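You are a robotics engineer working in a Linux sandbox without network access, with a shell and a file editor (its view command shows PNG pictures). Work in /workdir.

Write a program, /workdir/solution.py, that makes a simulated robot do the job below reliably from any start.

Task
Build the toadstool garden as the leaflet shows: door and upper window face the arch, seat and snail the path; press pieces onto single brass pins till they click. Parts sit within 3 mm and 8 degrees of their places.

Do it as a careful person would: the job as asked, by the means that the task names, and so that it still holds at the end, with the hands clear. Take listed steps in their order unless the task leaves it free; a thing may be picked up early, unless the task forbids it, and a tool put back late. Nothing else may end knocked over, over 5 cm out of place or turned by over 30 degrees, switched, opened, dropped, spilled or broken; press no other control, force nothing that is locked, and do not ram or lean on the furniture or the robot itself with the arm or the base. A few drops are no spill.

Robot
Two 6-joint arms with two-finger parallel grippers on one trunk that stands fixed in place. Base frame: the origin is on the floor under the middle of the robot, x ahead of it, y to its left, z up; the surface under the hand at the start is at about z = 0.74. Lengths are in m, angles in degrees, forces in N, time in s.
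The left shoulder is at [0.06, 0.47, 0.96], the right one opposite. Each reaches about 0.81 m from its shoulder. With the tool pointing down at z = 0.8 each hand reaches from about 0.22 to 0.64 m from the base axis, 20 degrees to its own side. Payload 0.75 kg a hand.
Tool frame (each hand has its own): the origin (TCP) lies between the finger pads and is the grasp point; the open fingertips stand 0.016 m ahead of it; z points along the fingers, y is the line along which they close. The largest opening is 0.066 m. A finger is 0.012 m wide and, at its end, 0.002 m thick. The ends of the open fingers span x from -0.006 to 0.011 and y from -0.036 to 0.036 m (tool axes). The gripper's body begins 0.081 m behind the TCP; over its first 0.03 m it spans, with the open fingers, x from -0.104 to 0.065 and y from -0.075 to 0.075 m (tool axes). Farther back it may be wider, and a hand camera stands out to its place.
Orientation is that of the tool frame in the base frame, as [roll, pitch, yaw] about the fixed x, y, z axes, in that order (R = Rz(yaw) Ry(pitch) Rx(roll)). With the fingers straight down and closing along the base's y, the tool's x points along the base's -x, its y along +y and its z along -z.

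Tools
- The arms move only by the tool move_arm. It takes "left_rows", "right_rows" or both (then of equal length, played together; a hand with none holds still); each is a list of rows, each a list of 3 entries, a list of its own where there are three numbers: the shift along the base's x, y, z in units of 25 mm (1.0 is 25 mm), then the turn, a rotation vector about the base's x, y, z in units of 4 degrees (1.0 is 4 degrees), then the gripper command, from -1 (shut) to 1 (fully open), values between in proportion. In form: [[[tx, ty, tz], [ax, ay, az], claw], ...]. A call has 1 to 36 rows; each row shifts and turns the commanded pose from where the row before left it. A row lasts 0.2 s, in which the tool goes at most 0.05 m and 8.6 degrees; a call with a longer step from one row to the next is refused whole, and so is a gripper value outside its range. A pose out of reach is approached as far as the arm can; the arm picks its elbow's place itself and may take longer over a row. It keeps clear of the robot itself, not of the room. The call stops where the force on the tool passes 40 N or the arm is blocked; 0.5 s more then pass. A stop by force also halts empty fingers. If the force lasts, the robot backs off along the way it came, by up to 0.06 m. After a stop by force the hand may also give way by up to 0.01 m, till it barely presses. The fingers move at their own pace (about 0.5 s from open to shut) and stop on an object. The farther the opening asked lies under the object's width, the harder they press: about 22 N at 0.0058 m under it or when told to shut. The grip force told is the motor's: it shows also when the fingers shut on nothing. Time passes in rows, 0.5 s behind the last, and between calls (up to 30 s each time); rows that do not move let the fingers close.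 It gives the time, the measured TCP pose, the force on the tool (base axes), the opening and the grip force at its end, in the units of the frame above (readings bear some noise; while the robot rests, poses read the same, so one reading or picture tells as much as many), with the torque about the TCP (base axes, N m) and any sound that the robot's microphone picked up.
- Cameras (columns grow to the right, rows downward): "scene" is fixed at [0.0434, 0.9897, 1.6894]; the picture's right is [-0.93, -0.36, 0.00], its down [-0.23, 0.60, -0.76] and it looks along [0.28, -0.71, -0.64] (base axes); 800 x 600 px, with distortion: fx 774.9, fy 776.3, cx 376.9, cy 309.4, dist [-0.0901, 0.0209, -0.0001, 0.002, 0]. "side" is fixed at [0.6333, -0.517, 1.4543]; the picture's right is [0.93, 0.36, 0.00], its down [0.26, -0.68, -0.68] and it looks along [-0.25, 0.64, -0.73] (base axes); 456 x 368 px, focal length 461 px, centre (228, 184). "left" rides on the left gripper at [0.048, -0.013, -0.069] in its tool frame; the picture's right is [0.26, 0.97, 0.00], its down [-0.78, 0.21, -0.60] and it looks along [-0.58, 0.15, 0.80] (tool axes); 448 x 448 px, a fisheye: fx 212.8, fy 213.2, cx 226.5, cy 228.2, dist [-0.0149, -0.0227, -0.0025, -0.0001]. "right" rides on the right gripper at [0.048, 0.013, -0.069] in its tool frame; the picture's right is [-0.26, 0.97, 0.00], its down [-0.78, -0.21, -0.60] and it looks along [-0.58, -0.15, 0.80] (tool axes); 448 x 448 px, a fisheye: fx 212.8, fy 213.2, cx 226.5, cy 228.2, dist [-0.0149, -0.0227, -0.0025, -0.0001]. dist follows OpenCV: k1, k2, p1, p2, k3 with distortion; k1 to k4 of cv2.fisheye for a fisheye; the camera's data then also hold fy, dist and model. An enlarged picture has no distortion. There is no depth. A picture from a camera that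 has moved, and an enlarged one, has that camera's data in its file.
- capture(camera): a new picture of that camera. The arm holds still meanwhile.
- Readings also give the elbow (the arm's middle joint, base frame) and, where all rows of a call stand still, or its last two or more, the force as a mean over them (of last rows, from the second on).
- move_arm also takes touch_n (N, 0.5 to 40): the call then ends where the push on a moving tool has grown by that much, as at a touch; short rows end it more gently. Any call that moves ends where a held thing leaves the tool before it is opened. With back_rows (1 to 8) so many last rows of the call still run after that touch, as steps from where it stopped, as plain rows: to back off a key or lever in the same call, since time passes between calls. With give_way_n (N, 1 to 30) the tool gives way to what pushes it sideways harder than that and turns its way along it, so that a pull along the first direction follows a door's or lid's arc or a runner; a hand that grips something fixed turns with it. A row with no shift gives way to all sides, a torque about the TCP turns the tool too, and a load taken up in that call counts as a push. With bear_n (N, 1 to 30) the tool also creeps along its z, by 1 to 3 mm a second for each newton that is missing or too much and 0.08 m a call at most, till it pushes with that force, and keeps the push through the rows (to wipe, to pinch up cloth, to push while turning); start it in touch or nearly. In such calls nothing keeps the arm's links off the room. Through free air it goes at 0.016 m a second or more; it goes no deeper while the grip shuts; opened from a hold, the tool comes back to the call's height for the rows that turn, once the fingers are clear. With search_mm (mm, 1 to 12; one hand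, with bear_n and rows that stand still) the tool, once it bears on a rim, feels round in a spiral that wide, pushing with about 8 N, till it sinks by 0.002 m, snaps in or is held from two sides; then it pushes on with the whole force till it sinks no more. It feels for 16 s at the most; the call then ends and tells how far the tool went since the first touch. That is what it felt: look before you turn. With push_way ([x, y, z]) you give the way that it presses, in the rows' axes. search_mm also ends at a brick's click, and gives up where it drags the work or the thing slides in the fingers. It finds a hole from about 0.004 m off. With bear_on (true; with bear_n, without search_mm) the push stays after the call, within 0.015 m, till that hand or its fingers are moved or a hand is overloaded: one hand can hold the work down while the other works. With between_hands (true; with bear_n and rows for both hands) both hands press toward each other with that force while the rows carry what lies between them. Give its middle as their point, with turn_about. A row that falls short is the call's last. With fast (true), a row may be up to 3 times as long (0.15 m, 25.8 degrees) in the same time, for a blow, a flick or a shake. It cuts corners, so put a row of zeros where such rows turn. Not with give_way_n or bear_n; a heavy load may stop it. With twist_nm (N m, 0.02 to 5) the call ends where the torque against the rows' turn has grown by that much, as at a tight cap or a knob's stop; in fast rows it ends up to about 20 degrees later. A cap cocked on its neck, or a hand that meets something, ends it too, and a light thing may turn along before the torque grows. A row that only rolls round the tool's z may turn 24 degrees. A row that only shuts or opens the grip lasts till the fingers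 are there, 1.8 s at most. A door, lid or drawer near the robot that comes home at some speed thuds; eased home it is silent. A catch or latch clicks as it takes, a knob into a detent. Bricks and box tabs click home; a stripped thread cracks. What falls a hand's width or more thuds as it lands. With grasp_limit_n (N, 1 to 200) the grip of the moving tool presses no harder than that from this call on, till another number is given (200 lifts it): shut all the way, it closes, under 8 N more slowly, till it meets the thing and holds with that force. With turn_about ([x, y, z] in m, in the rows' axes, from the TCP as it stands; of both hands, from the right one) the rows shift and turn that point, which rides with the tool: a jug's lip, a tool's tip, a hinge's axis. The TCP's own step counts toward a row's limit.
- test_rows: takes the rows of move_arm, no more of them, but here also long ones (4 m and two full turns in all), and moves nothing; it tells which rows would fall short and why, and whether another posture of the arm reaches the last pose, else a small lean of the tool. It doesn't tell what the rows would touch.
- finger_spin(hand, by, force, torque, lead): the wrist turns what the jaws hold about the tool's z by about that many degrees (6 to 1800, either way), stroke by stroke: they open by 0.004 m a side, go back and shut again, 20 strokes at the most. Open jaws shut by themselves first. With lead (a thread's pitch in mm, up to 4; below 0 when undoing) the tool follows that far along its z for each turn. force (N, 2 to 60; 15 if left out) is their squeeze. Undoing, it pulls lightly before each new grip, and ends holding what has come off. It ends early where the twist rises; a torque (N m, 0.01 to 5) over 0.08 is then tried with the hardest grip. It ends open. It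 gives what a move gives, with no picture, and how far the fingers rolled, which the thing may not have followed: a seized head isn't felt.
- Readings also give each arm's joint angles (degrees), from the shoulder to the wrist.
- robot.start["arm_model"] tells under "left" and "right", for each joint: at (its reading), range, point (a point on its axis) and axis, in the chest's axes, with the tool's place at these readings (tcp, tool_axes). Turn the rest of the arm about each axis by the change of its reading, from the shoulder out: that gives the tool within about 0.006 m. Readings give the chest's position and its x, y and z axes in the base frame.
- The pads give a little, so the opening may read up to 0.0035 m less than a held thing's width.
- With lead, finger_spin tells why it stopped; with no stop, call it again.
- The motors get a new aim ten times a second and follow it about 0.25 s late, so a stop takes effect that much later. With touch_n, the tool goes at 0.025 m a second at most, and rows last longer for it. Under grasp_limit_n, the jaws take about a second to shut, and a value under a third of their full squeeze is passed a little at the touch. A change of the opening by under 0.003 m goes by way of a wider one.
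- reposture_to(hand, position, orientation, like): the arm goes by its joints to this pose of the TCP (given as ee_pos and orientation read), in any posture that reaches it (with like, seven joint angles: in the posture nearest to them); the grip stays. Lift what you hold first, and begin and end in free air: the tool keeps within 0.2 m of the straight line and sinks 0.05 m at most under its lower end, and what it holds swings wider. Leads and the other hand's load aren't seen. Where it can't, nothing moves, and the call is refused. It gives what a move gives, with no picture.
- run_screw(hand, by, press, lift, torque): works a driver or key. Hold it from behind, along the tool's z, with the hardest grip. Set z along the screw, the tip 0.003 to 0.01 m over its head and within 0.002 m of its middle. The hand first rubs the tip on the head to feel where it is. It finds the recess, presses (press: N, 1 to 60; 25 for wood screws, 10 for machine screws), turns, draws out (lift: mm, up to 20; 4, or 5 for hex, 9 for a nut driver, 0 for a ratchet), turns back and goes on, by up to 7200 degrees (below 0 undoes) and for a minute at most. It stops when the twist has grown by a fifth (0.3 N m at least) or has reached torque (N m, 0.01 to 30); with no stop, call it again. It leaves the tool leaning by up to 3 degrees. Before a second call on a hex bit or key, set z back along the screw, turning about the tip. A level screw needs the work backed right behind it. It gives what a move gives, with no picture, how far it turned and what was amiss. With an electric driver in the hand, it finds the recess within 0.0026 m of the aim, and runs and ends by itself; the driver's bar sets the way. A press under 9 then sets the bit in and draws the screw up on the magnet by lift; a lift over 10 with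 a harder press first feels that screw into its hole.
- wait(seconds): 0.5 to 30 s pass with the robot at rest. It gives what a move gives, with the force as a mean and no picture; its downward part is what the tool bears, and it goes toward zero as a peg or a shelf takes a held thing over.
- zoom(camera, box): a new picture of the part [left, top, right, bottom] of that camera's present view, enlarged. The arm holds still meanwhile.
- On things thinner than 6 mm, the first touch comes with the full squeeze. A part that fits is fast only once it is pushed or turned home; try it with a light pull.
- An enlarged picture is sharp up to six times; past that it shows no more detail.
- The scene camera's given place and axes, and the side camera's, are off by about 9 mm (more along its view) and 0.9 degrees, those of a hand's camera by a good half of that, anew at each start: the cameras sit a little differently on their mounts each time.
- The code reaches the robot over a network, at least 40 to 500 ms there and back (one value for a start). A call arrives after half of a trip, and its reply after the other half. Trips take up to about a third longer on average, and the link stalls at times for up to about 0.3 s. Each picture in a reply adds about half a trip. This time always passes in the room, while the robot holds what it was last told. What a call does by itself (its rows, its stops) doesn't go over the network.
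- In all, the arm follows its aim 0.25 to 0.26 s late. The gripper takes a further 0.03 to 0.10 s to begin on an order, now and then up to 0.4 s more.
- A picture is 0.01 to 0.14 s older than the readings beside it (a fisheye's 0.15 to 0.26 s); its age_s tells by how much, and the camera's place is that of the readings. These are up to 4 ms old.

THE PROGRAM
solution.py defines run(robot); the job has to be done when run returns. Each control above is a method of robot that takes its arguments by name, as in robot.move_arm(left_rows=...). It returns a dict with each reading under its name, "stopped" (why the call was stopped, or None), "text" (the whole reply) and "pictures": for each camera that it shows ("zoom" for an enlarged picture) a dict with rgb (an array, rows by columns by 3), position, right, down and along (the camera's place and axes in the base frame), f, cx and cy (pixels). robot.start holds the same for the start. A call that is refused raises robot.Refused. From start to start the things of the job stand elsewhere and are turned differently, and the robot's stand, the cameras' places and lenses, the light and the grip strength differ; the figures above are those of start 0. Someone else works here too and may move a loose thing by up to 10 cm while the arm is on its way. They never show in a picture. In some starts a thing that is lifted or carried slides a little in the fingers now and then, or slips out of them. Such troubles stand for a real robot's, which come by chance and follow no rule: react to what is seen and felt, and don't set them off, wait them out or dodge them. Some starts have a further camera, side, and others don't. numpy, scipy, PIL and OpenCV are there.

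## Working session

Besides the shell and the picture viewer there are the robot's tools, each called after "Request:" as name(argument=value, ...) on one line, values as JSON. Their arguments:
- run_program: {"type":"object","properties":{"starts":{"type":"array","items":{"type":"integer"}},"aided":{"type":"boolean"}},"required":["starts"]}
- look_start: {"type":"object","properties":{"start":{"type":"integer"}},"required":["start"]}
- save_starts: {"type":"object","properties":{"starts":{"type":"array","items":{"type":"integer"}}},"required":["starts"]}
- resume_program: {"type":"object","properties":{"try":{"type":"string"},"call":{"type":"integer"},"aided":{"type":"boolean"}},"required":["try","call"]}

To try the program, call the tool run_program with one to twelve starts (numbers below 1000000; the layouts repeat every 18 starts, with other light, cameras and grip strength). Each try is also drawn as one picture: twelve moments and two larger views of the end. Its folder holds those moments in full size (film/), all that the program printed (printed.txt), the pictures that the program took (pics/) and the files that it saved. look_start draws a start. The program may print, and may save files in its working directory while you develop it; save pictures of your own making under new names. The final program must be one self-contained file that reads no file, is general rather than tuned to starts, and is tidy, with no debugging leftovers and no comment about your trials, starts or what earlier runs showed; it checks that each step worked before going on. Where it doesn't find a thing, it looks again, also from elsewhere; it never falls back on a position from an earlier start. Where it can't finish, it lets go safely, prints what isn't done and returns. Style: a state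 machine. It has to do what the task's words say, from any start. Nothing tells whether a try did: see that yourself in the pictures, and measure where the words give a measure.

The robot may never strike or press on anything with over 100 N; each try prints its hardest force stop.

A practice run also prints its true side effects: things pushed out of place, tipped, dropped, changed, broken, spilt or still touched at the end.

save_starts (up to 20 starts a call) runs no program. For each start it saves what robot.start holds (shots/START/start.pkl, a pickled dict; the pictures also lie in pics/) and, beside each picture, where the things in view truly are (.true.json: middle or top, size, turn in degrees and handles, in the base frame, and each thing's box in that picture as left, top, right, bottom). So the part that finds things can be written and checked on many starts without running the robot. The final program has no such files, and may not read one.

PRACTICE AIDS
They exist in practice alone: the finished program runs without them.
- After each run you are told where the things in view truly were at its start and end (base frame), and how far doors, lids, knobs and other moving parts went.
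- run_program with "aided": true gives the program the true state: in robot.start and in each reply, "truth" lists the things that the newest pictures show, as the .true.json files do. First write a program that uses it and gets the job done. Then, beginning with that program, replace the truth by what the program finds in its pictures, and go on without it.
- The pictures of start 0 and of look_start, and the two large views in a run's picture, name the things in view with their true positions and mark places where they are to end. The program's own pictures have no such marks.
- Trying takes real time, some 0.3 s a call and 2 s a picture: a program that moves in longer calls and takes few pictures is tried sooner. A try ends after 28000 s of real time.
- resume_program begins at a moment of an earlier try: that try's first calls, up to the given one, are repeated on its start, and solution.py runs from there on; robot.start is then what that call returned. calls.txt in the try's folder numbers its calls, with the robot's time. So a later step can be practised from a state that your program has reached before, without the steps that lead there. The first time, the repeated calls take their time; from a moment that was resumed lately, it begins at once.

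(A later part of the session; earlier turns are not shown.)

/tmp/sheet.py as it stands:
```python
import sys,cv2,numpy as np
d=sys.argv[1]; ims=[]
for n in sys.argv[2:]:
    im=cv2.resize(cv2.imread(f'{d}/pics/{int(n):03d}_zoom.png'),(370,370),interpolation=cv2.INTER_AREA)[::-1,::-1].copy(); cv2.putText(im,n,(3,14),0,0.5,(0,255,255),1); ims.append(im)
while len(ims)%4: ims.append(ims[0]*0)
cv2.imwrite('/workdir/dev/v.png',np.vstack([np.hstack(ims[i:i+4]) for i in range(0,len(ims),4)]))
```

View /workdir/runs/044_start184/film.png

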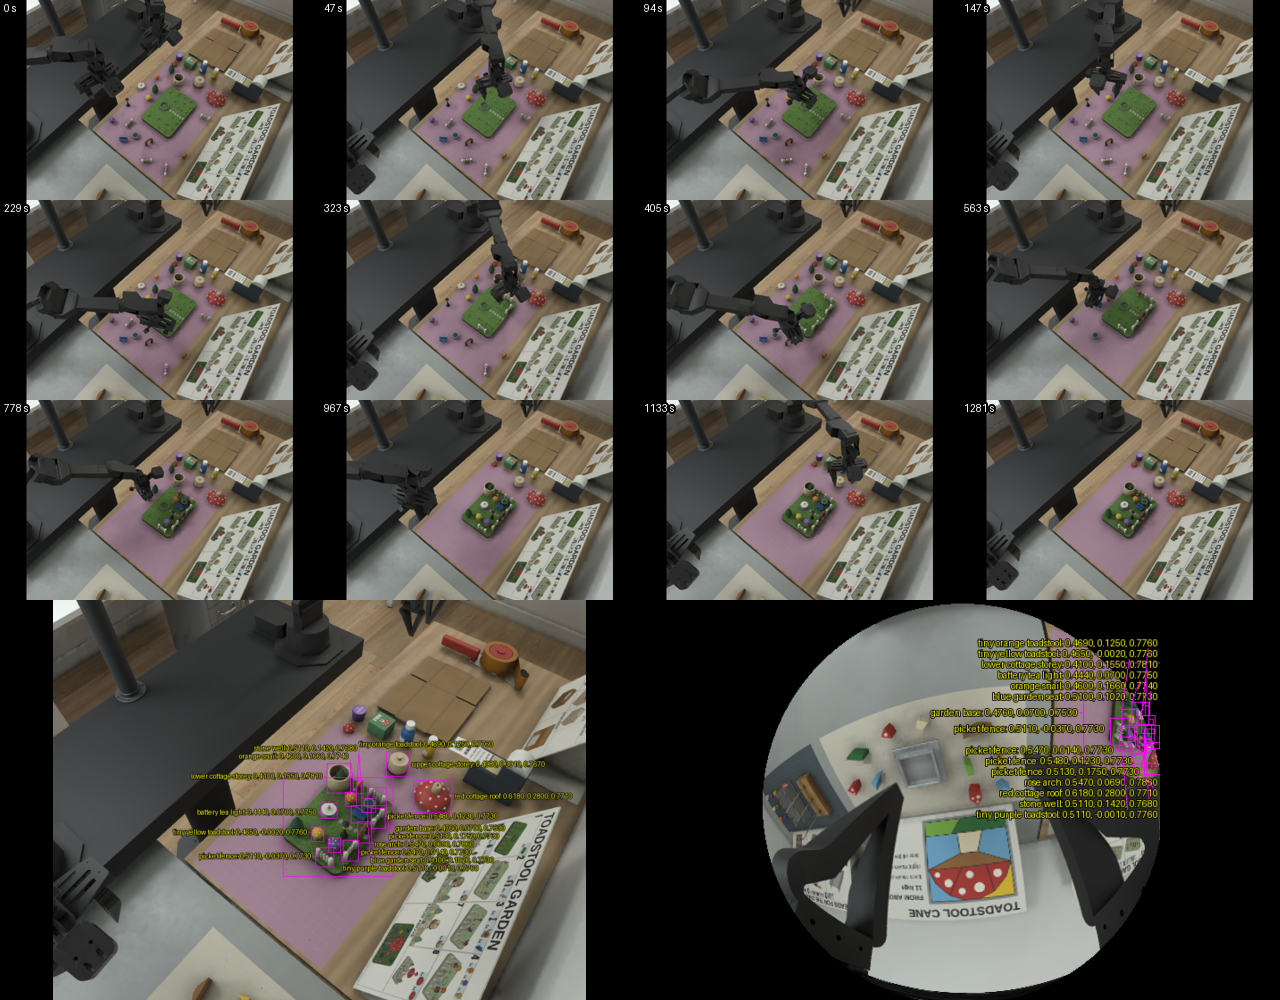

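```bash
cd /workdir && python /tmp/surv.py runs/044_start184 690 1000 | fold -w 230; cat /tmp/surv.py; cat runs/044_start184/printed.txt
```

```text
700@905(0.36,0.17,0.88) 702@913(0.36,0.17,0.86) 717@936(0.36,0.17,0.92) 720@942(0.28,0.23,0.89) 732@959(0.35,0.00,0.88) 734@964(0.35,0.00,0.85) 747@982(0.35,-0.00,0.90) 750@988(0.41,0.18,0.88) 761@1029(0.19,0.27,1.05) 763@1031(0.1
9,0.12,1.03) 765@1034(0.19,-0.03,1.02) 767@1038(0.25,-0.09,0.94) 769@1041(0.36,0.12,1.03) 771@1043(0.39,-0.02,0.93) 773@1046(0.44,0.05,0.96) 775@1049(0.56,0.20,0.98) 777@1057(0.50,0.23,1.03) 779@1060(0.37,0.27,1.04) 783@1067(0.29,
-0.44,1.05) 786@1070(0.35,-0.24,1.04) 788@1073(0.38,-0.05,1.04) 790@1076(0.53,-0.11,0.96) 792@1078(0.48,-0.28,1.04) 794@1081(0.63,-0.23,0.90) 796@1084(0.60,-0.32,0.98) 798@1110(0.63,-0.49,1.00) 800@1116(0.56,-0.41,1.04) 802@1119(0
.42,-0.46,1.05) 804@1123(0.60,-0.38,0.85) 807@1128(0.17,-0.28,1.04) 809@1131(0.18,-0.13,1.04) 811@1133(0.20,0.03,1.04) 813@1136(0.25,0.08,0.96) 815@1138(0.35,-0.13,1.04) 817@1142(0.36,0.06,0.90) 819@1144(0.44,-0.06,0.98) 821@1147(
0.55,-0.21,1.00) 823@1151(0.49,-0.23,1.04) 825@1154(0.35,-0.27,1.04) 828@1160(0.27,0.44,1.04) 830@1163(0.33,0.24,1.04) 832@1165(0.36,0.06,1.04) 834@1168(0.51,0.11,0.95) 836@1171(0.46,0.28,1.04) 838@1174(0.57,0.18,0.94) 841@1200(0.
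59,0.31,0.98) 843@1203(0.61,0.49,0.98) 845@1207(0.55,0.40,1.04) 847@1209(0.41,0.45,1.04) 849@1213(0.60,0.48,0.92) 851@1216(0.20,0.37,1.04) 853@1219(0.24,0.21,1.03) 855@1221(0.27,0.04,1.03) 857@1224(0.37,0.03,0.99) 859@1227(0.38,0.
22,1.04) 861@1230(0.48,0.09,0.96) 864@1238(0.51,0.19,1.01) 866@1241(0.57,0.35,1.01) 868@1244(0.49,0.32,1.03) 870@1247(0.35,0.37,1.04) 873@1250(0.20,-0.38,1.05) 875@1252(0.25,-0.22,1.04) 877@1255(0.28,-0.05,1.04) 879@1257(0.38,-0.0
2,1.01) 881@1260(0.39,-0.22,1.04) 883@1281(0.49,-0.09,0.98) 885@1281(0.51,-0.20,1.01) 887@1281(0.57,-0.35,1.02) 889@1281(0.49,-0.33,1.04) 891@1281(0.35,-0.38,1.04) 895@1281(0.29,-0.44,1.05) 897@1281(0.35,-0.24,1.04) 899@1281(0.38,
-0.06,1.04) 901@1281(0.53,-0.11,0.96) 903@1281(0.47,-0.28,1.04) 905@1281(0.63,-0.23,0.90) 907@1281(0.60,-0.32,0.98) 909@1281(0.63,-0.49,1.00) 911@1281(0.56,-0.41,1.04) 913@1281(0.42,-0.46,1.04) 916@1281(0.18,0.27,1.03) 918@1281(0.
19,0.12,1.03) 920@1281(0.19,-0.03,1.02) 922@1281(0.25,-0.09,0.94) 924@1281(0.36,0.12,1.03) 926@1281(0.39,-0.02,0.93) 928@1281(0.44,0.06,0.96) 930@1281(0.56,0.20,0.98) 932@1281(0.50,0.23,1.03) 935@1281(0.36,0.27,1.03)
import sys,glob,json,numpy as np
d=sys.argv[1]
P=sorted(glob.glob(d+'/pics/*zoom.json'),key=lambda f:int(f.split('/')[-1].split('_')[0]))
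J=[json.load(open(f)) for f in P]; N=[int(f.split('/')[-1].split('_')[0]) for f in P]
L=[l.split() for l in open(d+'/calls.txt')]
a,b=int(sys.argv[2]),int(sys.argv[3])
print(' '.join(f"{n}@{float(L[min(n-2,len(L)-1)][1]):.0f}({j['position'][0]:.2f},{j['position'][1]:.2f},{j['position'][2]:.2f})" for n,j in zip(N,J) if a<=n<=b))
trouble: the arm was stopped: stopped in row 24 (left hand): the held thing left the tool; the commanded pose is now the measured one
trouble: the lower storey is not where it was
trouble: the lower storey is not where it was
trouble: the arm is at the end of its reach
not in place: lower storey, upper storey, roof, small cap
```

```bash
cd /workdir && cat src/h_find.py
```

```text
# ---------------------------------------------------------------- finding pieces

CELL = 2 * MM
CORNER = np.array([0.1, -0.66])     # the maps of the table begin here
CELLS = (420, 660)
WORKSPACE = ((0.18, -0.48), (0.82, 0.5))


def on_level(picture, image, height):
    """An image of the picture's size, laid onto the table's map at some height."""
    return cv2.warpPerspective(image, picture.homography(pose((*CORNER, height)), CELL), CELLS,
                               flags=cv2.WARP_INVERSE_MAP | cv2.INTER_LINEAR)


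def colour_spots(pictures, colour, radius, height, count):
    """The places where all pictures show a patch of this colour and radius at this height."""
    total = views = 0
    for picture in pictures:
        in_view = picture.open_view.astype(np.float32)
        total = total + on_level(picture, picture.likeness(colour) * in_view, height)
        views = views + on_level(picture, in_view, height)
    share, size = total / (views + 0.2), min(radius, 0.03) / CELL
    score = cv2.GaussianBlur(share, (0, 0), 0.3 * size) - cv2.GaussianBlur(share, (0, 0), 1.2 * size)
    rows, columns = np.nonzero((score == cv2.dilate(score, np.ones((15, 15)))) & (score > 0.04))
    spots = CORNER + np.c_[columns, rows][np.argsort(-score[rows, columns])] * CELL
    return spots[((spots > WORKSPACE[0]) & (spots < WORKSPACE[1])).all(1)][:count]


def best_views(pictures, point, count=4):
    """The pictures that show a point, those first that have it near their middle."""
    showing = [picture for picture in pictures if picture.shows(point, 15)]
    return sorted(showing, key=lambda picture: norm(picture.project(point) - picture.size / 2))[:count]


def sweep(pictures, shape, places, radius):
    """Of these poses and all their level shifts within the radius, the one that best frames the shape's colours."""
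    shifts = box(*[np.linspace(-radius, radius, 13)] * 2, (0,))
    colours = {solid.colour for solid in shape}
    maps = [{colour: cv2.blur(picture.likeness(colour), (3, 3)) for colour in colours} for picture in pictures]
    best, most = places[0], -1
    for place in places:
        scores, count = np.zeros(len(shifts)), 10
        for picture, likeness in zip(pictures, maps):
            outline = trace(picture, shape, place, spacing=6)
            moves = picture.project(place[:3, 3] + shifts) - picture.project(place[:3, 3])
            step = outline.normals * radius / 7 * picture.focal / norm(place[:3, 3] - picture.place[:3, 3])
            count += len(step)
            for colour in np.unique(outline.colours):
                rows = outline.colours == colour
                inside, outside = (cv2.remap(likeness[colour], (pixels[rows] + moves[:, None]).astype(np.float32),
                                             None, cv2.INTER_NEAREST)
                                   for pixels in (outline.pixels - step, outline.pixels + step))
                scores += (inside * (1 - outside)).sum(1)
        if scores.max() / count > most:
            best, most = pose(shifts[scores.argmax()]) @ place, scores.max() / count
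    return best


def turns_of(kind, place, stride):
    """The pose turned about the vertical into all ways that look different."""
    pivot = apply(place, kind.waist)
    return [upright(*pivot, yaw) @ pose(-pivot) @ place for yaw in np.arange(0, kind.period_at(place) or DEG, stride)]


def unmoved(kind, place):
    """How far a loose piece may be from where it was seen before."""
    return np.array([5 * MM, 5 * MM, 0.5 * MM, 0.01 * DEG, 0.01 * DEG, (6 if kind.period_at(place) else 0.01) * DEG])


def examine(views, kind, place, others=()):
    """Fits a loose piece whose place is known roughly and whose turn is not."""
    fallen = has_fallen(place)
    if kind.radius > 16 * MM:
        place = sweep(views, kind.shape, turns_of(kind, place, 30 * DEG)[:12 if fallen else 6], kind.radius)
    places = [sweep(views, kind.shape, turns_of(kind, place, 15 * DEG), 9 * MM)]
    if kind in REVERSIBLE or fallen:
        places.append(sweep(views, kind.shape, turns_of(kind, places[0], 15 * DEG)[11:14], 12 * MM))
    return max((fit_shape(views, kind.shape, place, PROPPED if fallen else UPRIGHT, (6, 4, 2), others)
                for place in places), key=lambda fit: fit.support)


def reconsider(picture, kind, fit, others):
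    """The fit, or a clearly better one with the piece turned another way."""
    if fit.support > 0.8 or not (kind in OBLONG or has_fallen(fit.place)):
        return fit
    afresh = examine([picture], kind, fit.place, others)
    return afresh if afresh.support > fit.support + 0.1 else fit


def find_cocked(picture, kind, place, others):
    """Fits a piece for two pins of which one end has missed its pin."""
    posts = [solid.points.mean(0) * (1, 1, 0) for solid in kind.shape[:2]]
    places = []
    for (pivot, end), aside, up in itertools.product((posts, posts[::-1]), range(-12, 13, 4), range(0, 13, 4)):
        way = end - pivot
        turn = rot(np.cross(way, (0, aside * MM, up * MM)) / (way @ way))
        places.append(place @ pose(pivot, turn) @ pose(-pivot))
    rough = sweep([picture], kind.shape, places, 3 * MM)
    return fit_shape([picture], kind.shape, rough, LEANING / 3, (8, 4, 2, 2), others)


def swung(held, angle):
    """A pose in the tool's frame, turned about the line through the pads."""
    return pose(PAD, rot((0, angle, 0))) @ pose(-PAD) @ held


def play_in_fingers(tool, place, spread):
    """Covariance of a held piece's pose, from deviations in the tool's axes about the pads."""
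    axes, lever = tool[:3, :3], place[:3, 3] - apply(tool, PAD)
    effect = np.block([[axes, np.cross(axes.T, lever).T], [np.zeros((3, 3)), axes]]) * spread
    return effect @ effect.T


def fit_held(picture, kind, tool, place, spread, others):
    freedom = play_in_fingers(tool, place, np.multiply(spread, np.repeat([MM, DEG], 3)))
    return fit_shape([picture], kind.shape, place, freedom, (12, 6, 3, 2, 2), others)


def find_slipped(picture, kind, tool, held, others):
    """Fits a piece that may lie turned, reversed or rolled between the pads, or has slid down and swung about them."""
    pads, ranges = pose(apply(tool, PAD)), (range(-40, 41, 8), range(172, 189, 8))
    groups = [[pads @ upright(0, 0, 0, yaw * DEG) @ inv(pads) @ tool @ held for yaw in yaws]
              for yaws in ranges[:(kind in OBLONG) + (kind in REVERSIBLE)]]
    if not kind.period:
        ahead = np.cross(tool[:3, 1], (0, 0, 1))
        groups.append([pads @ pose(turn=rot(ahead * roll * DEG)) @ inv(pads) @ tool @ swung(held, angle * DEG)
                       for roll in range(-30, 31, 5) for angle in range(-16, 17, 8)])
    for slide in np.arange(-4, 26, 4) * MM:
        lower = inv(tool) @ raised(tool @ held, -slide)
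        groups.append([tool @ swung(lower, angle * DEG) for angle in range(-96, 97, 8)])
    fits = [fit_held(picture, kind, tool, sweep([picture], kind.shape, places, 3 * MM), (4, 0.5, 4, 3, 8, 4), others)
            for places in groups]
    return max(fits, key=lambda fit: fit.support * min(fit.length, 120))


def match_marks(pictures, kind, place):
    """All turns of a storey, this one first, and how much of its door and windows is found and missed at each."""
    marks = [solid for solid in kind.shape if norm(solid.points.mean(0)[:2]) > 0.02]
    spots = skin(marks, 1.5 * MM)
    places = turns_of(kind, place, 3 * DEG)
    found, missed = np.zeros((2, len(places)))
    for picture in pictures:
        marked = np.maximum(picture.likeness("brown"), picture.likeness("pane"))
        points = np.array([apply(turned, spots) for turned in places])
        outward, sight = (points - place[:3, 3]) * (1, 1, 0), picture.place[:3, 3] - points
        facing = (outward * sight).sum(2) / norm(outward, axis=2) / norm(sight, axis=2)
        pixels = picture.project(points)
        columns, rows = np.moveaxis(np.clip(pixels, 0, picture.size - 1).astype(int), -1, 0)
        weights = np.maximum(facing - 0.15, 0) * picture.holds(pixels) * picture.open_view[rows, columns]
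        found += (weights * marked[rows, columns]).sum(1)
        missed += (weights * (1 - marked[rows, columns])).sum(1)
    return places, found, missed


def turn_by_marks(pictures, kind, place):
    """A storey turned so that its door and windows match the pictures, and whether any was seen."""
    places, found, missed = match_marks(pictures, kind, place)
    best = np.argmax(found - 0.6 * missed)
    log('   marks', kind.name, found[best].round(1), missed[best].round(1), round(yaw_of(places[best]) / DEG))  # DEV
    views = best_views(pictures, apply(place, kind.core), 8)
    fit = fit_shape(views, kind.shape, places[best], unmoved(kind, place), (6, 4, 2, 2))
    return fit.place, bool(found[best] > max(8, missed[best]))


@dataclass(eq=False)
class Piece:
    kind: Kind
    place: np.ndarray
    turn_seen: bool = True
    within_reach: bool = False      # known to be so even when the garden has grown
    detours: int = 0

    @property
    def core(self):
        return apply(self.place, self.kind.core)

    @property
    def fallen(self):
        return has_fallen(self.place)

    def covers(self, point):
        """Whether a point lies in the piece or close above or beside it."""
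        return norm(apply(self.place, self.kind.skin[::8])[:, :2] - point[:2], axis=1).min() < 5 * MM


def find_pieces(pictures, kind, levels, count, known):
    """Up to count pieces of a kind that stand, lie or lean on one of the levels and are not among the known ones."""
    sure, doubtful, rated = [], [], []

    def is_new(point):
        return len(sure) < count and not any(piece.covers(point) for piece in known + sure)

    for posture, level in itertools.product(kind.postures, levels):
        if len(sure) >= count:
            break
        colour, middle = (kind.flank, kind.waist) if has_fallen(posture) else (kind.colour, kind.core)
        height = level + apply(posture, middle)[2]
        for spot in filter(is_new, colour_spots(pictures, colour, kind.radius, height, 32)):
            views = best_views(pictures, np.r_[spot, height], 6 if kind in REVERSIBLE else 4)
            fit = examine(views, kind, upright(*spot, level) @ posture)
            piece = Piece(kind, fit.place, kind not in STOREYS)
            if fit.length > 40 and is_new(piece.core):
                if fit.support > 0.68 + 0.1 * piece.fallen:
                    sure.append(piece)
                else:
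                    doubtful.append((fit.support, piece, views))
    for support, piece, views in sorted(doubtful, key=lambda entry: -entry[0])[:8] if len(sure) < count else ():
        leaning = fit_shape(views, kind.shape, piece.place, LEANING, (12, 8, 6, 4, 2, 2))
        log('   doubt', kind.name, support, piece.core / MM, lean_of(piece.place) / DEG, leaning.support, leaning.length, lean_of(leaning.place) / DEG)  # DEV
        if leaning.length > 80 and leaning.support > max(support + 0.12, 0.65):
            support, piece.place = leaning.support, leaning.place
        rated.append((support, piece))
    for support, piece in sorted(rated, key=lambda entry: 0.05 * entry[1].fallen - entry[0]):
        if support > 0.5 and is_new(piece.core):
            sure.append(piece)
    return sure
```

```bash
cd /workdir && python /tmp/sheet.py runs/044_start184 750 761 763 769 779 804 819 849 857 859 870 935
```

```text
(no output)
```

View /workdir/dev/v.png

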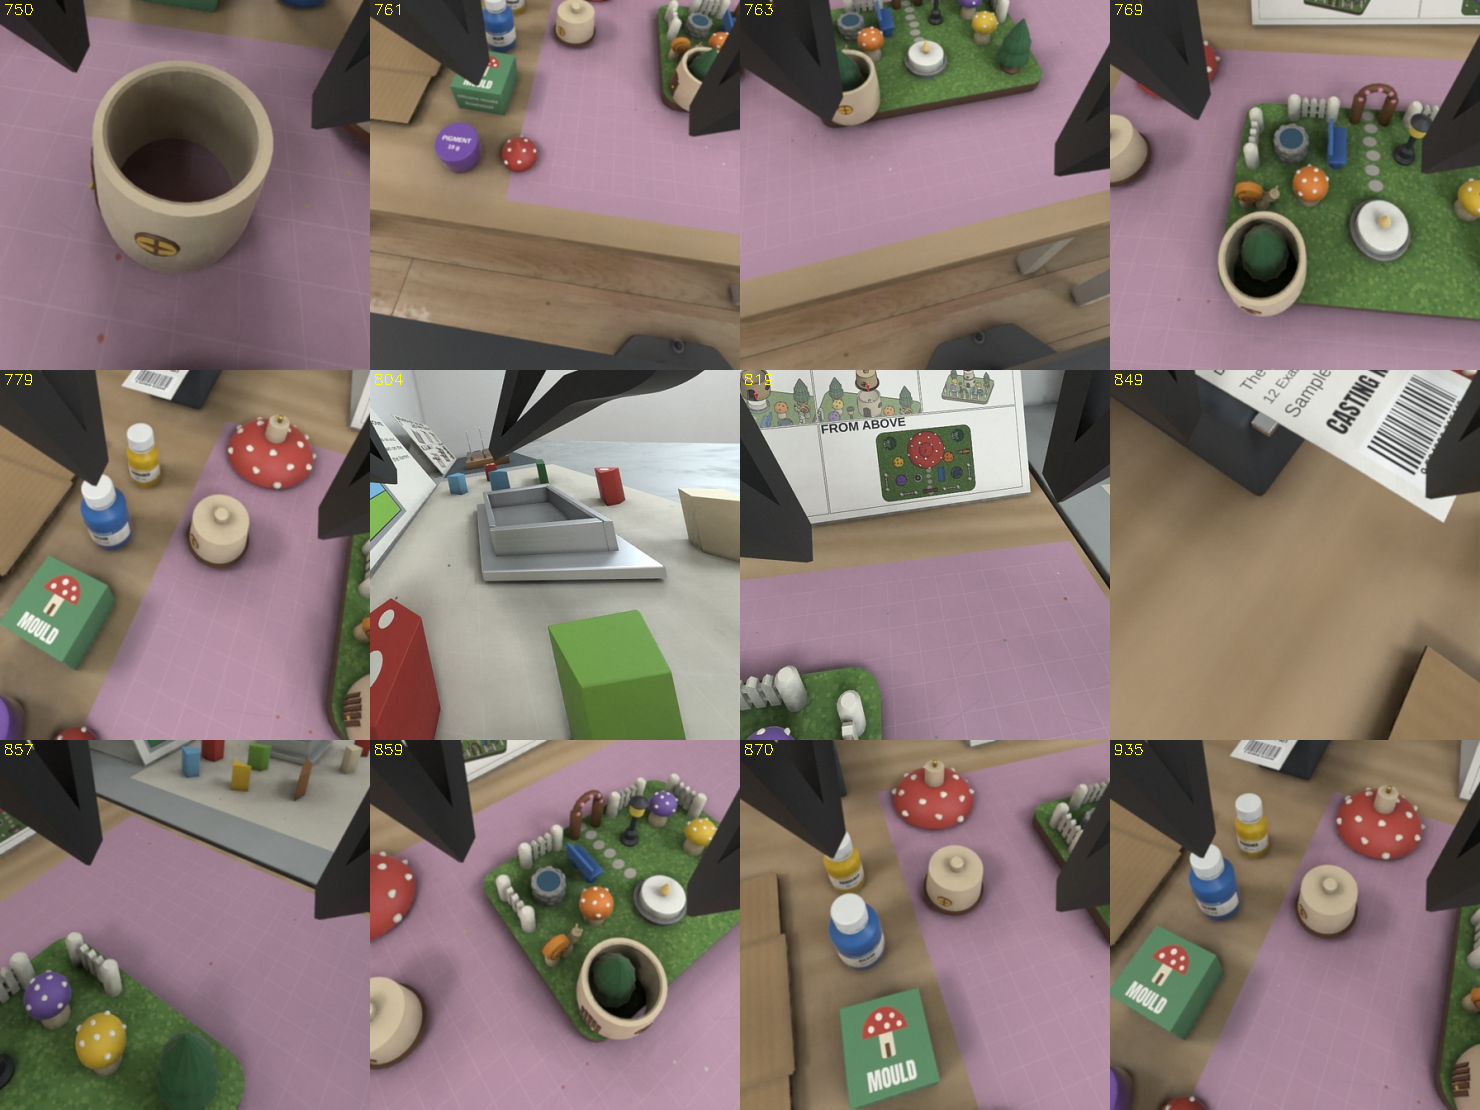

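```bash
cd /workdir && cat src/e_vision.py | sed -n 105,260p; cat dev/lean2.py; ls dev
```

```text
    def cover(self, solids, place, margin):
        """Mask of the pixels that the solids cover."""
        mask = np.zeros(self.size[::-1], np.uint8)
        for solid in solids:
            pixels = np.clip(self.project(apply(place, solid.points)), -9999, 9999)
            cv2.fillConvexPoly(mask, cv2.convexHull(pixels.round().astype(np.int32)), 1)
        return cv2.dilate(mask, np.ones((2 * margin + 1,) * 2)) > 0

    def slopes(self, points, pivot):
        """Change of the points' pixels with a shift and a turn about the pivot."""
        axes = self.place[:3, :3]
        seen = (points - self.place[:3, 3]) @ axes
        shift = (axes.T[:2] - seen[:, :2, None] / seen[:, 2:, None] * axes[:, 2]) * self.focal / seen[:, 2:, None]
        return np.concatenate([shift, np.cross((points - pivot)[:, None], shift)], -1)


@dataclass
class Outline:
    points: np.ndarray      # in the shape's frame
    pixels: np.ndarray
    normals: np.ndarray
    colours: np.ndarray


def trace(picture, shape, place, others=(), spacing=3.0):
    """The visible borders of a shape's colours; others are (shape, place) pairs that may hide them."""
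    samples, frames = [], []
    for solid in shape:
        pixels = picture.project(apply(place, solid.points))
        frames.append((solid, place, pixels))
        corner = cv2.convexHull(pixels.astype(np.float32), returnPoints=False).ravel()
        after = np.roll(corner, -1)
        sides = pixels[after] - pixels[corner]
        lengths = norm(sides, axis=1) + 1e-9
        ends = np.cumsum(lengths)
        at = np.arange(0.5, ends[-1], max(spacing, ends[-1] / 400))
        k = np.searchsorted(ends, at)
        share = ((ends[k] - at) / lengths[k])[:, None]
        samples.append((solid.points[corner[k]] * share + solid.points[after[k]] * (1 - share),
                        sides[k][:, ::-1] * (1, -1) / lengths[k, None], np.full(len(k), solid.colour)))
    for solids, where in [*others, (picture.hand, picture.place)]:
        frames += [(solid, where, picture.project(apply(where, solid.points))) for solid in solids]
    points, normals, colours = (np.concatenate(column) for column in zip(*samples))
    world = apply(place, points)
    pixels = picture.project(world)
    depth = apply(inv(picture.place), world)[:, 2]
    keep = picture.holds(pixels) & (depth > 0.02)
    beside = pixels + 1.5 * normals
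    rays = picture.rays(beside)
    nearest, same = np.full(len(points), np.inf), np.zeros(len(points), bool)
    for solid, where, spread in frames:
        near = np.flatnonzero(keep & ((beside > spread.min(0)) & (beside < spread.max(0))).all(1))
        if len(near):
            entry = solid.entry(apply(inv(where), picture.place[:3, 3]), rays[near] @ where[:3, :3])
            first = near[entry < nearest[near]]
            same[first] = colours[first] == solid.colour
            nearest[near] = np.minimum(nearest[near], entry)
    keep &= ~same & (nearest > depth - 1.2 * MM)
    return Outline(points[keep], pixels[keep], normals[keep], colours[keep])


def find_edges(picture, outline, span):
    """Offsets along the normals to the likeliest edge of the right colour, and its worth from 0 to 1."""
    steps = np.arange(-span - 2.5, span + 2.6, 0.5)
    strip = picture.colours_at(outline.pixels[:, None] + outline.normals[:, None] * steps[:, None])
    index = colour_index(strip)
    like = np.zeros(index.shape, np.float32)
    for colour in np.unique(outline.colours):
        rows = outline.colours == colour
        like[rows] = LIKENESS[colour][index[rows]]
    change = norm(strip[:, 6:-4] - strip[:, 4:-6], axis=2)
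    before, after = norm(strip[:, 5:-5] - strip[:, 3:-7], axis=2), norm(strip[:, 7:-3] - strip[:, 5:-5], axis=2)
    inside, outside = np.maximum(like[:, :-10], like[:, 2:-8]), like[:, 10:]
    contrast = ((strip[:, 9:-1] - strip[:, 1:-9]) ** 2).sum(2)
    worth = ((change >= before) & (change >= after)) * contrast / (contrast + 250) * inside * (1 - 0.8 * outside)
    worth *= change / (change.max(1, keepdims=True) * 0.3 + change * 0.7 + 1e-6)
    best = np.argmax(worth * np.exp(-(steps[5:-5] / span) ** 2), 1)
    pick = np.arange(len(best)), best
    bend = before[pick] + after[pick] - 2 * change[pick] - 1e-6
    return steps[5:-5][best] + 0.5 * np.clip((before[pick] - after[pick]) / (2 * bend), -1, 1), worth[pick]


UPRIGHT = np.array([50 * MM, 50 * MM, 1.0 * MM, 0.01 * DEG, 0.01 * DEG, 60 * DEG])
PROPPED = np.array([50 * MM, 50 * MM, 1.5 * MM, 2 * DEG, 2 * DEG, 60 * DEG])
LEANING = np.array([6 * MM] * 3 + [20 * DEG] * 3)
FREE = np.array([50 * MM] * 3 + [30 * DEG] * 3)


@dataclass
class Fit:
    place: np.ndarray
    support: float = 0.0    # share of the outline that lies on fitting edges
    length: int = 0         # number of outline points in view


def fit_shape(pictures, shape, place, freedom, spans=(6, 4, 2, 2), others=()):
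    """Moves the shape till its outline lies on the pictures' edges.

    freedom holds the standard deviations about the given pose, or a whole covariance matrix.
    """
    stiffness = np.linalg.inv(freedom) if freedom.ndim == 2 else np.diag(freedom ** -2.0)
    fit = Fit(place)
    for span in spans:
        found = []
        for picture in pictures:
            outline = trace(picture, shape, fit.place, others)
            if len(outline.points):
                slopes = picture.slopes(apply(fit.place, outline.points), fit.place[:3, 3])
                found.append((np.einsum("ni,nij->nj", outline.normals, slopes), *find_edges(picture, outline, span)))
        if not found:
            return Fit(fit.place)
        slopes, offsets, worth = (np.concatenate(column) for column in zip(*found))
        step = np.zeros(6)
        for width in (span / 2, span / 3, span / 4, span / 4):
            weights = worth / (width ** 2 + (offsets - slopes @ step) ** 2) / 3
            certainty = slopes.T @ (slopes * weights[:, None])
            step = np.linalg.solve(certainty + stiffness,
                                   slopes.T @ (weights * offsets) + stiffness @ gap(fit.place, place))
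        support = np.mean((np.abs(offsets - slopes @ step) < 1.2) * np.minimum(worth / 0.25, 1))
        fit = Fit(nudged(fit.place, step), support, len(worth))
    return fit


"""re-runs the piece search from scratch on stored surveys and compares with the truth"""
from tr import *
import core,sys,multiprocessing as mp
def one(a):
    n,s,k=a; r=Run(n,s); T=truths(r); t,i,x=[x for x in r.keep if x[0]=='survey'][k]; out=[]
    core.log=lambda *a: out.append(' '.join(str(round(float(v),2)) if isinstance(v,(float,np.floating)) else str(v) for v in a)) if 'doubt' in a[0] and a[5]>0.55 else 0
    j=job_at(r,k); j.loose=[]; t0=time.time(); j.list_loose(j.pics)
    tr={}
    for q in range(i-19,i+1):
        for y in T[q] or []: tr[y['name'],tuple(np.round(y['centre'],2))]=y
    bad=[]
    for p in j.loose:
        if p.kind not in NAMES.values(): continue
        mid=apply(p.place,(p.kind.skin.max(0)+p.kind.skin.min(0))/2); c=[y for y in tr.values() if NAMES.get(y['name']) is p.kind]
        if c:
            y=min(c,key=lambda y:norm(y['centre']-mid))
            if norm(y['centre']-mid)>0.012 or abs(y['tilt']-lean_of(p.place)/DEG)>8 : bad.append((p.kind.name,((y['centre']-mid)/MM).round().tolist(),y['tilt'],round(lean_of(p.place)/DEG)))
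    return a,len(x[0])+len(x[2]),len(j.pieces()),bad,out,round(time.time()-t0)
if __name__=='__main__':
    jobs=[]
    for n in eval(sys.argv[1]):
        for d in sorted(glob.glob(f'/workdir/runs/{n:03d}_start*')):
            S=[x for x in stream(d+'/keep.pkl') if x[0]=='survey']; jobs+=[(n,int(d.split('_start')[1]),k) for k in range(1,min(len(S),5))]
    with mp.Pool(2) as P:
        for a,was,now,bad,out,t in P.imap(one,jobs):
            if was<19 or now<19 or bad or out: print(a,was,now,bad,t,'s'); [print('     ',o) for o in out[:3]]
    print(len(jobs),'surveys')
G_storeys.pkl
arm1.pkl
arm1.py
arm2.py
base0.py
base1.py
base2.py
base3.py
build.py
c2.py
cal2.pkl
cal2.py
cal3.py
camcol.py
carve.py
chk.py
col.pkl
col.py
col2.py
conv.py
core.py
cover.py
det.pkl
det.py
det2.py
det3.py
e_kin.py
ed.py
efit.py
ends.py
fric.py
fric2.py
fric3.py
fric4.py
fric5.py
gauge.pkl
head.py
hooks.py
house.py
k2.py
kin.py
known.py
leaf_full.png
lean1.py
lean2.py
m2.py
m3.py
m4.py
marks.py
measure.py
mfit.pkl
mfit.py
moved.py
o1.txt
o2.txt
pics1.pkl
pics2.pkl
plan.py
plan2.py
play.py
r1.out
r1.py
r2.out
r2.py
r3.py
rect.py
refit.py
rel.py
rv.py
skew.py
sm.py
stiff.py
sv.py
sv2.py
t1.py
t2.py
tr.py
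unaided.py
v.png
v1.png
vis.py
x1.py
x2.py
x3.py
x_close.py
x_drop.py
x_jit.py
x_reach.py
x_survey.py
x_try.py
yawerr.pkl
yawerr.py
yawerr2.py
```

```bash
cd /workdir && cat src/g_arm.py | grep -v "# DEV"
```

```text
# ---------------------------------------------------------------- the arms

JOINT_LOW = np.array([-120, -60, 2, -100, 8, -168]) * DEG
JOINT_HIGH = np.array([120, 69.3, 150, 100, 122, 168]) * DEG
PARKED = np.array([5, -5, 95, 0, 85, 0]) * DEG
EASY_REACH, LONGEST_REACH = 0.588, 0.6      # from the shoulder to the wrist
JOINT_PLAY = np.array([0.26, 0.7, 0.46, 0.13, 0.13, 0.2]) * DEG     # friction lets a command lead its joint by this
JOINT_STIFFNESS = np.array([60, 255, 230, 40, 40, 10])             # N m per radian
DROOP_PER_METRE = np.array([0, 2.3, 2.4, 0, 0, 0]) * DEG
LONGEST_URGE = 55 * MM      # a fine move that asks for more has lost track of the hand
FULL_OPENING = 66 * MM
PAD = np.array([4.2, 0, 10]) * MM   # the middle of the pads in the tool's frame
TRIAL_SHIFTS = box(*[np.linspace(-1, 1, 13)] * 3)

# A finger's sections: (z, inner y, outer y, least x, greatest x) in the tool's frame, shut.
FINGER = [(16, 0.3, 1.5, -0.8, 9.3), (-33, 6, 24, -23, 24.5), (-42, 7, 26, -27, 29), (-72, 9, 26, -20, 20)]


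def finger_points(opening):
    """Corners of both fingers in the tool's frame, in millimetres."""
    finger = np.vstack([box((left, right), (inner, outer), (z,)) for z, inner, outer, left, right in FINGER])
    finger[:, 1] += opening / MM / 2
    return finger, finger * (1, -1, 1)


def claw_for(opening):
    return 2 * opening / FULL_OPENING - 1


class Arm:
    """One arm with its camera. Poses are true poses; root, offsets and mount turn readings into them."""

    def __init__(self, robot, side):
        self.robot, self.side = robot, side
        self.sign = 1 if side == "left" else -1
        model = robot.start["arm_model"][side]
        points = np.array(model["point"])
        upper = points[3] - points[1]
        self.shoulder = points[1] + robot.start["chest position"]
        self.upper, self.fore = norm(upper), norm(points[5] - points[3])
        self.hand = norm(model["tcp"] - points[5])
        self.crook = math.atan2(norm(upper[:2]), upper[2]) - model["at"][1] * DEG
        self.offsets, self.root = np.zeros(6), np.eye(4)
        self.take(robot.start)
        self.lens = robot.start["pictures"][side]
        axes = np.array([self.lens[name] for name in ("right", "down", "along")]).T
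        self.mount = inv(self.read_pose) @ pose(self.lens["position"], Rotation.from_matrix(axes).as_matrix())
        self.told_mount = self.mount
        self.gain = np.ones(3)
        self.aim = self.read_pose
        self.lead = np.zeros(6)
        self.aim_lost = False
        self.claw = 1.0
        self.clicked = False

    # ---- kinematics

    def frames(self, joints):
        """The tool's pose, and each joint's axis and a point on it."""
        waist = rot((0, 0, joints[0]))
        slope = joints[1] + self.crook
        elbow = self.shoulder + waist @ (math.sin(slope), 0, math.cos(slope)) * self.upper
        fore = waist @ rot((0, joints[1] + joints[2] - math.pi / 2, 0)) @ rot((joints[3], 0, 0))
        wrist = elbow + fore[:, 0] * self.fore
        hand = fore @ rot((0, joints[4], 0)) @ rot((joints[5], 0, 0)) @ rot((0, math.pi / 2, 0))
        axes = np.array([(0, 0, 1), waist[:, 1], waist[:, 1], fore[:, 0], fore[:, 1], hand[:, 2]])
        points = np.array([self.shoulder, self.shoulder, elbow, wrist, wrist, wrist])
        return pose(wrist + hand[:, 2] * self.hand, hand), axes, points

    def forward(self, joints):
        return self.root @ self.frames(joints)[0]

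    def inverse(self, tool):
        return self.solve(inv(self.root) @ tool)

    def solve(self, tool):
        x, y, z = tool[:3, 3] - tool[:3, 2] * self.hand - self.shoulder
        out = math.hypot(x, y)
        cosine = min((out ** 2 + z ** 2 - self.upper ** 2 - self.fore ** 2) / (2 * self.upper * self.fore), 1)
        bend = math.acos(cosine)
        inner = math.atan2(self.fore * math.sin(bend), self.upper + self.fore * cosine)
        waist, shoulder, elbow = math.atan2(y, x), math.atan2(out, z) - inner - self.crook, bend + self.crook
        fore = rot((0, 0, waist)) @ rot((0, shoulder + elbow - math.pi / 2, 0))
        wrist = fore.T @ tool[:3, :3] @ rot((0, -math.pi / 2, 0))
        return np.array([waist, shoulder, elbow, math.atan2(wrist[1, 0], -wrist[2, 0]),
                         math.acos(np.clip(wrist[0, 0], -1, 1)), math.atan2(wrist[0, 1], wrist[0, 2])])

    def stretch(self, tool):
        return norm(tool[:3, 3] - tool[:3, 2] * self.hand - self.shoulder)

    def reaches(self, tool, limit=EASY_REACH):
        if self.stretch(tool) > limit:
            return False
        joints = self.inverse(tool)
        return bool(((joints > JOINT_LOW) & (joints < JOINT_HIGH)).all())

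    def bearing(self, point):
        return math.atan2(point[1] - self.shoulder[1], point[0] - self.shoulder[0])

    def take(self, reply):
        self.reply = reply
        turn = Rotation.from_euler("xyz", reply[self.side + "_orientation"], degrees=True).as_matrix()
        self.read_pose = pose(reply[self.side + "_ee_pos"], turn)
        self.opening = reply[self.side + "_opening"]
        told = np.delete(reply[self.side + "_joint angles"], 2) * DEG * np.where([1, 0, 0, 1, 0, 1], -self.sign, 1)
        self.read_joints = told + np.clip(self.solve(self.read_pose) - told, -0.05 * DEG, 0.05 * DEG)

    @property
    def joints(self):
        return self.read_joints + self.offsets

    @property
    def tool(self):
        return self.forward(self.joints)

    @property
    def parked(self):
        return self.forward(PARKED * (-self.sign, 1, 1, 1, 1, 1))

    # ---- motion

    def command_for(self, joints, lead):
        """The angles to command so that the joints stop at the given angles."""
        tool, axes, points = self.frames(joints)
        levers = -np.cross(axes, tool[:3, 3] - 0.12 * tool[:3, 2] - points)[:, 2]
        return joints - self.offsets - DROOP_PER_METRE * levers + lead

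    def play(self, commands):
        """Runs through commanded poses."""
        rows = []
        for command in commands:
            step = gap(self.aim, command).round(7)
            count = int(max(norm(step[:3]) / 0.048, norm(step[3:]) / (8.4 * DEG))) + 1
            step /= count
            rows += [[(step[:3] / 0.025).tolist(), (step[3:] / (4 * DEG)).tolist(), float(self.claw)]] * count
            self.aim = command
        for first in range(0, len(rows), 36):
            self.take(self.robot.move_arm(**{self.side + "_rows": rows[first:first + 36]}))
            for sound in re.findall(r"heard:.*", self.reply["text"]):
                self.clicked = "pop" not in sound and ("snap" in sound or self.clicked)
            if self.reply["stopped"]:
                self.forget_aim()
                if "left the tool" in self.reply["stopped"] and self.claw > claw_for(0):
                    return self.play(commands[-1:])
                raise Trouble("the arm was stopped: " + self.reply["stopped"])
            if "out of reach" in self.reply["text"]:
                self.guess_aim()
                self.aim_lost = True
                raise Trouble("the arm is at the end of its reach")

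    def forget_aim(self):
        """After a stop, the robot takes the measured pose for the commanded one."""
        self.aim, self.aim_lost = self.read_pose, True
        self.lead = np.clip(self.solve(self.aim) - self.command_for(self.joints, 0), -JOINT_PLAY, JOINT_PLAY)

    def guess_aim(self):
        """Takes the commanded pose to be the one that holds the arm where it is."""
        self.aim = self.frames(self.command_for(self.joints, self.lead))[0]

    def follow(self, path, trimmed=False):
        """Moves through joint angles, taking up each joint's play where it turns round.

        A trimmed move also makes up for what the joints miss their aim by now.
        """
        trim = (self.solve(self.aim) - self.command_for(self.joints, self.lead)) * trimmed
        commands, before = [], self.joints
        for joints in path + path[-1:]:
            self.lead = np.clip(self.lead + (joints - before) * JOINT_PLAY / (0.1 * DEG), -JOINT_PLAY, JOINT_PLAY)
            commands.append(self.frames(self.command_for(joints, self.lead) + trim)[0])
            before = joints
        self.play(commands)

    def slide(self, tool, stride=10 * MM):
        """A short and straight move."""
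        self.follow(self.line(self.tool, tool, stride), trimmed=True)

    def slopes(self, point):
        """How a point of the tool's frame shifts, and how the tool turns, with each joint."""
        tool, axes, pivots = self.frames(self.joints)
        return np.c_[np.cross(axes, apply(tool, point) - pivots), axes]

    def urge(self, command, touching):
        """Changes the commanded pose a little and notes how far each command then leads its joint."""
        if norm(gap(self.aim, command)[:3]) > LONGEST_URGE:
            raise Trouble("the hand does not follow")
        change, before = self.solve(command) - self.solve(self.aim), self.joints
        self.play([command])
        moved = self.joints - before
        self.lead = self.lead + change - moved
        if not touching:
            driven = (moved * change > 0) & (np.minimum(np.abs(moved), np.abs(change)) > 0.1 * DEG)
            self.lead += 0.7 * driven * (np.sign(moved) * JOINT_PLAY - self.lead)
            self.lead = np.clip(self.lead, -JOINT_PLAY, JOINT_PLAY)

    def miss(self, tool, point):
        return apply(tool, point) - apply(self.tool, point)

    def steer(self, tool, point, touching=False):
        """Brings a point of the tool's frame to where it is in this pose, above all sideways.

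        Rows that turn the tool scatter, so this is a pure shift, chosen with the joints' play in mind.
        """
        slopes = self.slopes(point)
        per_shift = np.linalg.inv(slopes)[:3]
        wanted = np.r_[self.miss(tool, point), gap(self.tool, tool)[3:]]
        leeway = np.array([0.22 * MM, 0.22 * MM, 0.6 * MM, 1.0 * DEG, 1.0 * DEG, 1.0 * DEG])
        best = wanted[:3]
        for spread in np.array([12, 4, 1.2, 0.3]) * MM:
            shifts = best + spread * TRIAL_SHIFTS
            leads = self.lead + shifts @ per_shift
            slack = np.clip(leads, -JOINT_PLAY, JOINT_PLAY)
            costs = ((((leads - slack) @ slopes - wanted) / leeway) ** 2).sum(1)
            costs += (((slack - self.lead) / (0.7 * DEG)) ** 2).sum(1)
            best = shifts[costs.argmin()]
        self.urge(pose(best) @ self.aim, touching)

    def descend(self, tool, point, tolerance):
        """Comes down to a pose in short steps, and hardly at all while the point is off to a side.

        It gives up where something bears the hand.
        """
        history = []
        for step in range(20):
            miss = self.miss(tool, point)
            aside, height, allowed = norm(miss[:2]), -miss[2], tolerance * max(1, step / 6)
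            if aside < allowed and height < MM:
                return True
            history = history[-4:] + [(height, self.aim[2, 3])]
            if height > 1.5 * MM and np.ptp(history, axis=0)[0] < 1.5 * MM and history[0][1] - history[-1][1] > 8 * MM:
                return False
            stride = 2 * MM if aside > allowed + height / 6 else min(height / 2 + MM, 10 * MM)
            self.steer(raised(tool, max(height - stride, 0)), point)
        return False

    def press(self, point, force, readiness=1.0):
        """Bears straight down at a point of the tool's frame, each joint about to move as a descent needs."""
        slopes = self.slopes(point)
        descent = -np.linalg.inv(slopes)[2]
        lead = -force * slopes[:, 2] / JOINT_STIFFNESS + readiness * JOINT_PLAY * np.tanh(descent / 0.5)
        self.urge(self.frames(self.solve(self.aim) + lead - self.lead)[0], touching=True)

    def ease(self):
        """Stops pressing, so that the hand stays where it is when the fingers open."""
        self.press(PAD, 0, readiness=0.5)

    def set_fingers(self, opening):
        self.claw = claw_for(opening)
        self.play([self.aim])

    def within_reach(self, tool):
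        """The pose, drawn towards the shoulder as far as it is out of reach."""
        wrist = tool[:3, 3] - tool[:3, 2] * self.hand - self.shoulder
        out = norm(wrist[:2])
        excess = max(0.0, out - math.sqrt((LONGEST_REACH + MM) ** 2 - wrist[2] ** 2))
        return pose(-wrist * (1, 1, 0) * excess / out) @ tool

    def line(self, start, end, stride):
        step = gap(start, end)
        count = int(max(norm(step[:3]), 0.25 * norm(step[3:])) / stride) + 1
        return [self.inverse(self.within_reach(nudged(start, step * k / count))) for k in range(1, count + 1)]

    def swing(self, start, end):
        count = int(np.max(np.abs(end - start) / (np.array([4, 4, 6, 8, 8, 8]) * DEG))) + 1
        return list(np.linspace(start, end, count + 1)[1:])

    def reposture(self, tool):
        """Goes to a pose in free air, and so makes the commanded pose known again."""
        self.lead = np.zeros(6)
        self.aim = self.frames(self.command_for(self.inverse(tool), self.lead))[0]
        self.take(self.robot.reposture_to(
            hand=self.side, position=self.aim[:3, 3].tolist(),
            orientation=Rotation.from_matrix(self.aim[:3, :3]).as_euler("xyz", degrees=True).tolist()))

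    def travel(self, goal, room, load=(), opening=None):
        """Goes straight up, across above everything on the way, and straight down; the fingers move up there."""
        points = np.vstack([hand_points(width)[::3] for width in {self.opening, opening or self.opening}] + list(load))
        start = self.tool
        level = min(start[2, 3], goal[2, 3])
        for _ in range(6):
            def lifted(tool):
                return self.within_reach(raised(tool, max(0.0, level - tool[2, 3])))
            ends = [self.inverse(lifted(tool)) for tool in (start, goal)]
            across = [lifted(self.forward(joints)) for joints in [ends[0]] + self.swing(*ends)]
            needs = [room.lift_needed(apply(tool, points)) + tool[2, 3] for tool in across]
            short = [need for need, tool in zip(needs, across) if need > tool[2, 3] + MM]
            if not short:
                break
            level = max(short)
        rise, path = self.line(start, across[0], 0.025), [self.inverse(tool) for tool in across + across[-1:]]
        if opening is not None and claw_for(opening) != self.claw:
            self.follow(rise)
            self.claw, rise = claw_for(opening), []
        self.follow(rise + path + self.line(across[-1], goal, 0.02))
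        if self.aim_lost:
            self.guess_aim()
            self.aim_lost = False

    # ---- camera

    def snap(self, point, half_angle):
        """An enlarged picture about the direction of a point."""
        camera = self.tool @ self.mount
        x, y, z = apply(inv(camera), point)
        off = math.hypot(x, y) + 1e-9
        middle = np.array([x, y]) / off * min(math.atan2(off, z), 62 * DEG - 1.2 * half_angle) * self.lens["f"]
        middle += self.lens["cx"], self.lens["cy"]
        half = half_angle * self.lens["f"]
        reply = self.robot.zoom(camera=self.side, box=np.r_[middle - half, middle + half].round().astype(int).tolist())
        hand = [Solid("black", apply(inv(self.mount), points * MM) / MM) for points in finger_points(self.opening)]
        return Picture(reply["pictures"]["zoom"], camera, self.gain, hand)

    def viewpoint(self, point, distance, heading, slant, dip=14 * DEG):
        """The tool pose that shows a point from this distance and direction, dip above the picture's middle."""
        camera = hand_axes(heading, slant + dip) @ rot((0, 0, math.pi / 2))
        sight = hand_axes(heading, slant)[:, 2]
        return pose(point - distance * sight, camera) @ inv(self.mount)


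def calibrate(sightings, base):
    """Fits the arms' errors to (arm, joint readings, camera pose on the base) triples.

    Returns the base's pose and how badly the sightings fit, where 1 is usual.
    """
    arms = list(dict.fromkeys(arm for arm, _, _ in sightings))
    per_arm = np.r_[np.array([1.5, 0.7, 0.7, 3, 2, 3]) * DEG, [4 * MM] * 3, [0.4 * DEG] * 3,
                    np.array([2.5, 2.5, 1.5]) * MM, np.array([0.4, 0.4, 0.01]) * DEG]
    spread = np.r_[50 * MM, 50 * MM, 1.5 * MM, 20 * DEG, np.tile(per_arm, len(arms))]
    noise = np.array([0.25 * MM] * 3 + [0.07 * DEG] * 3)

    def unpack(values):
        values = values * spread
        place = upright(*(base[:3, 3] + values[:3]), yaw_of(base) + values[3])
        return place, {arm: (own[:6], nudged(arm.told_mount, own[6:12]),
                             nudged(pose(arm.shoulder), own[12:]) @ pose(-arm.shoulder))
                       for arm, own in zip(arms, values[4:].reshape(-1, 18))}

    def misses(values):
        place, found = unpack(values)
        errors = []
        for arm, joints, camera in sightings:
            offsets, mount, root = found[arm]
            errors.append(gap(root @ arm.frames(joints + offsets)[0] @ mount, place @ camera) / noise)
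        return np.concatenate(errors + [values])

    values = least_squares(misses, np.zeros(len(spread)), max_nfev=6).x
    solution = least_squares(misses, values, loss="soft_l1", f_scale=2, max_nfev=6)
    place, found = unpack(solution.x)
    for arm in arms:
        arm.offsets, arm.mount, arm.root = found[arm]
    return place, np.sqrt(np.mean(solution.fun ** 2))
```

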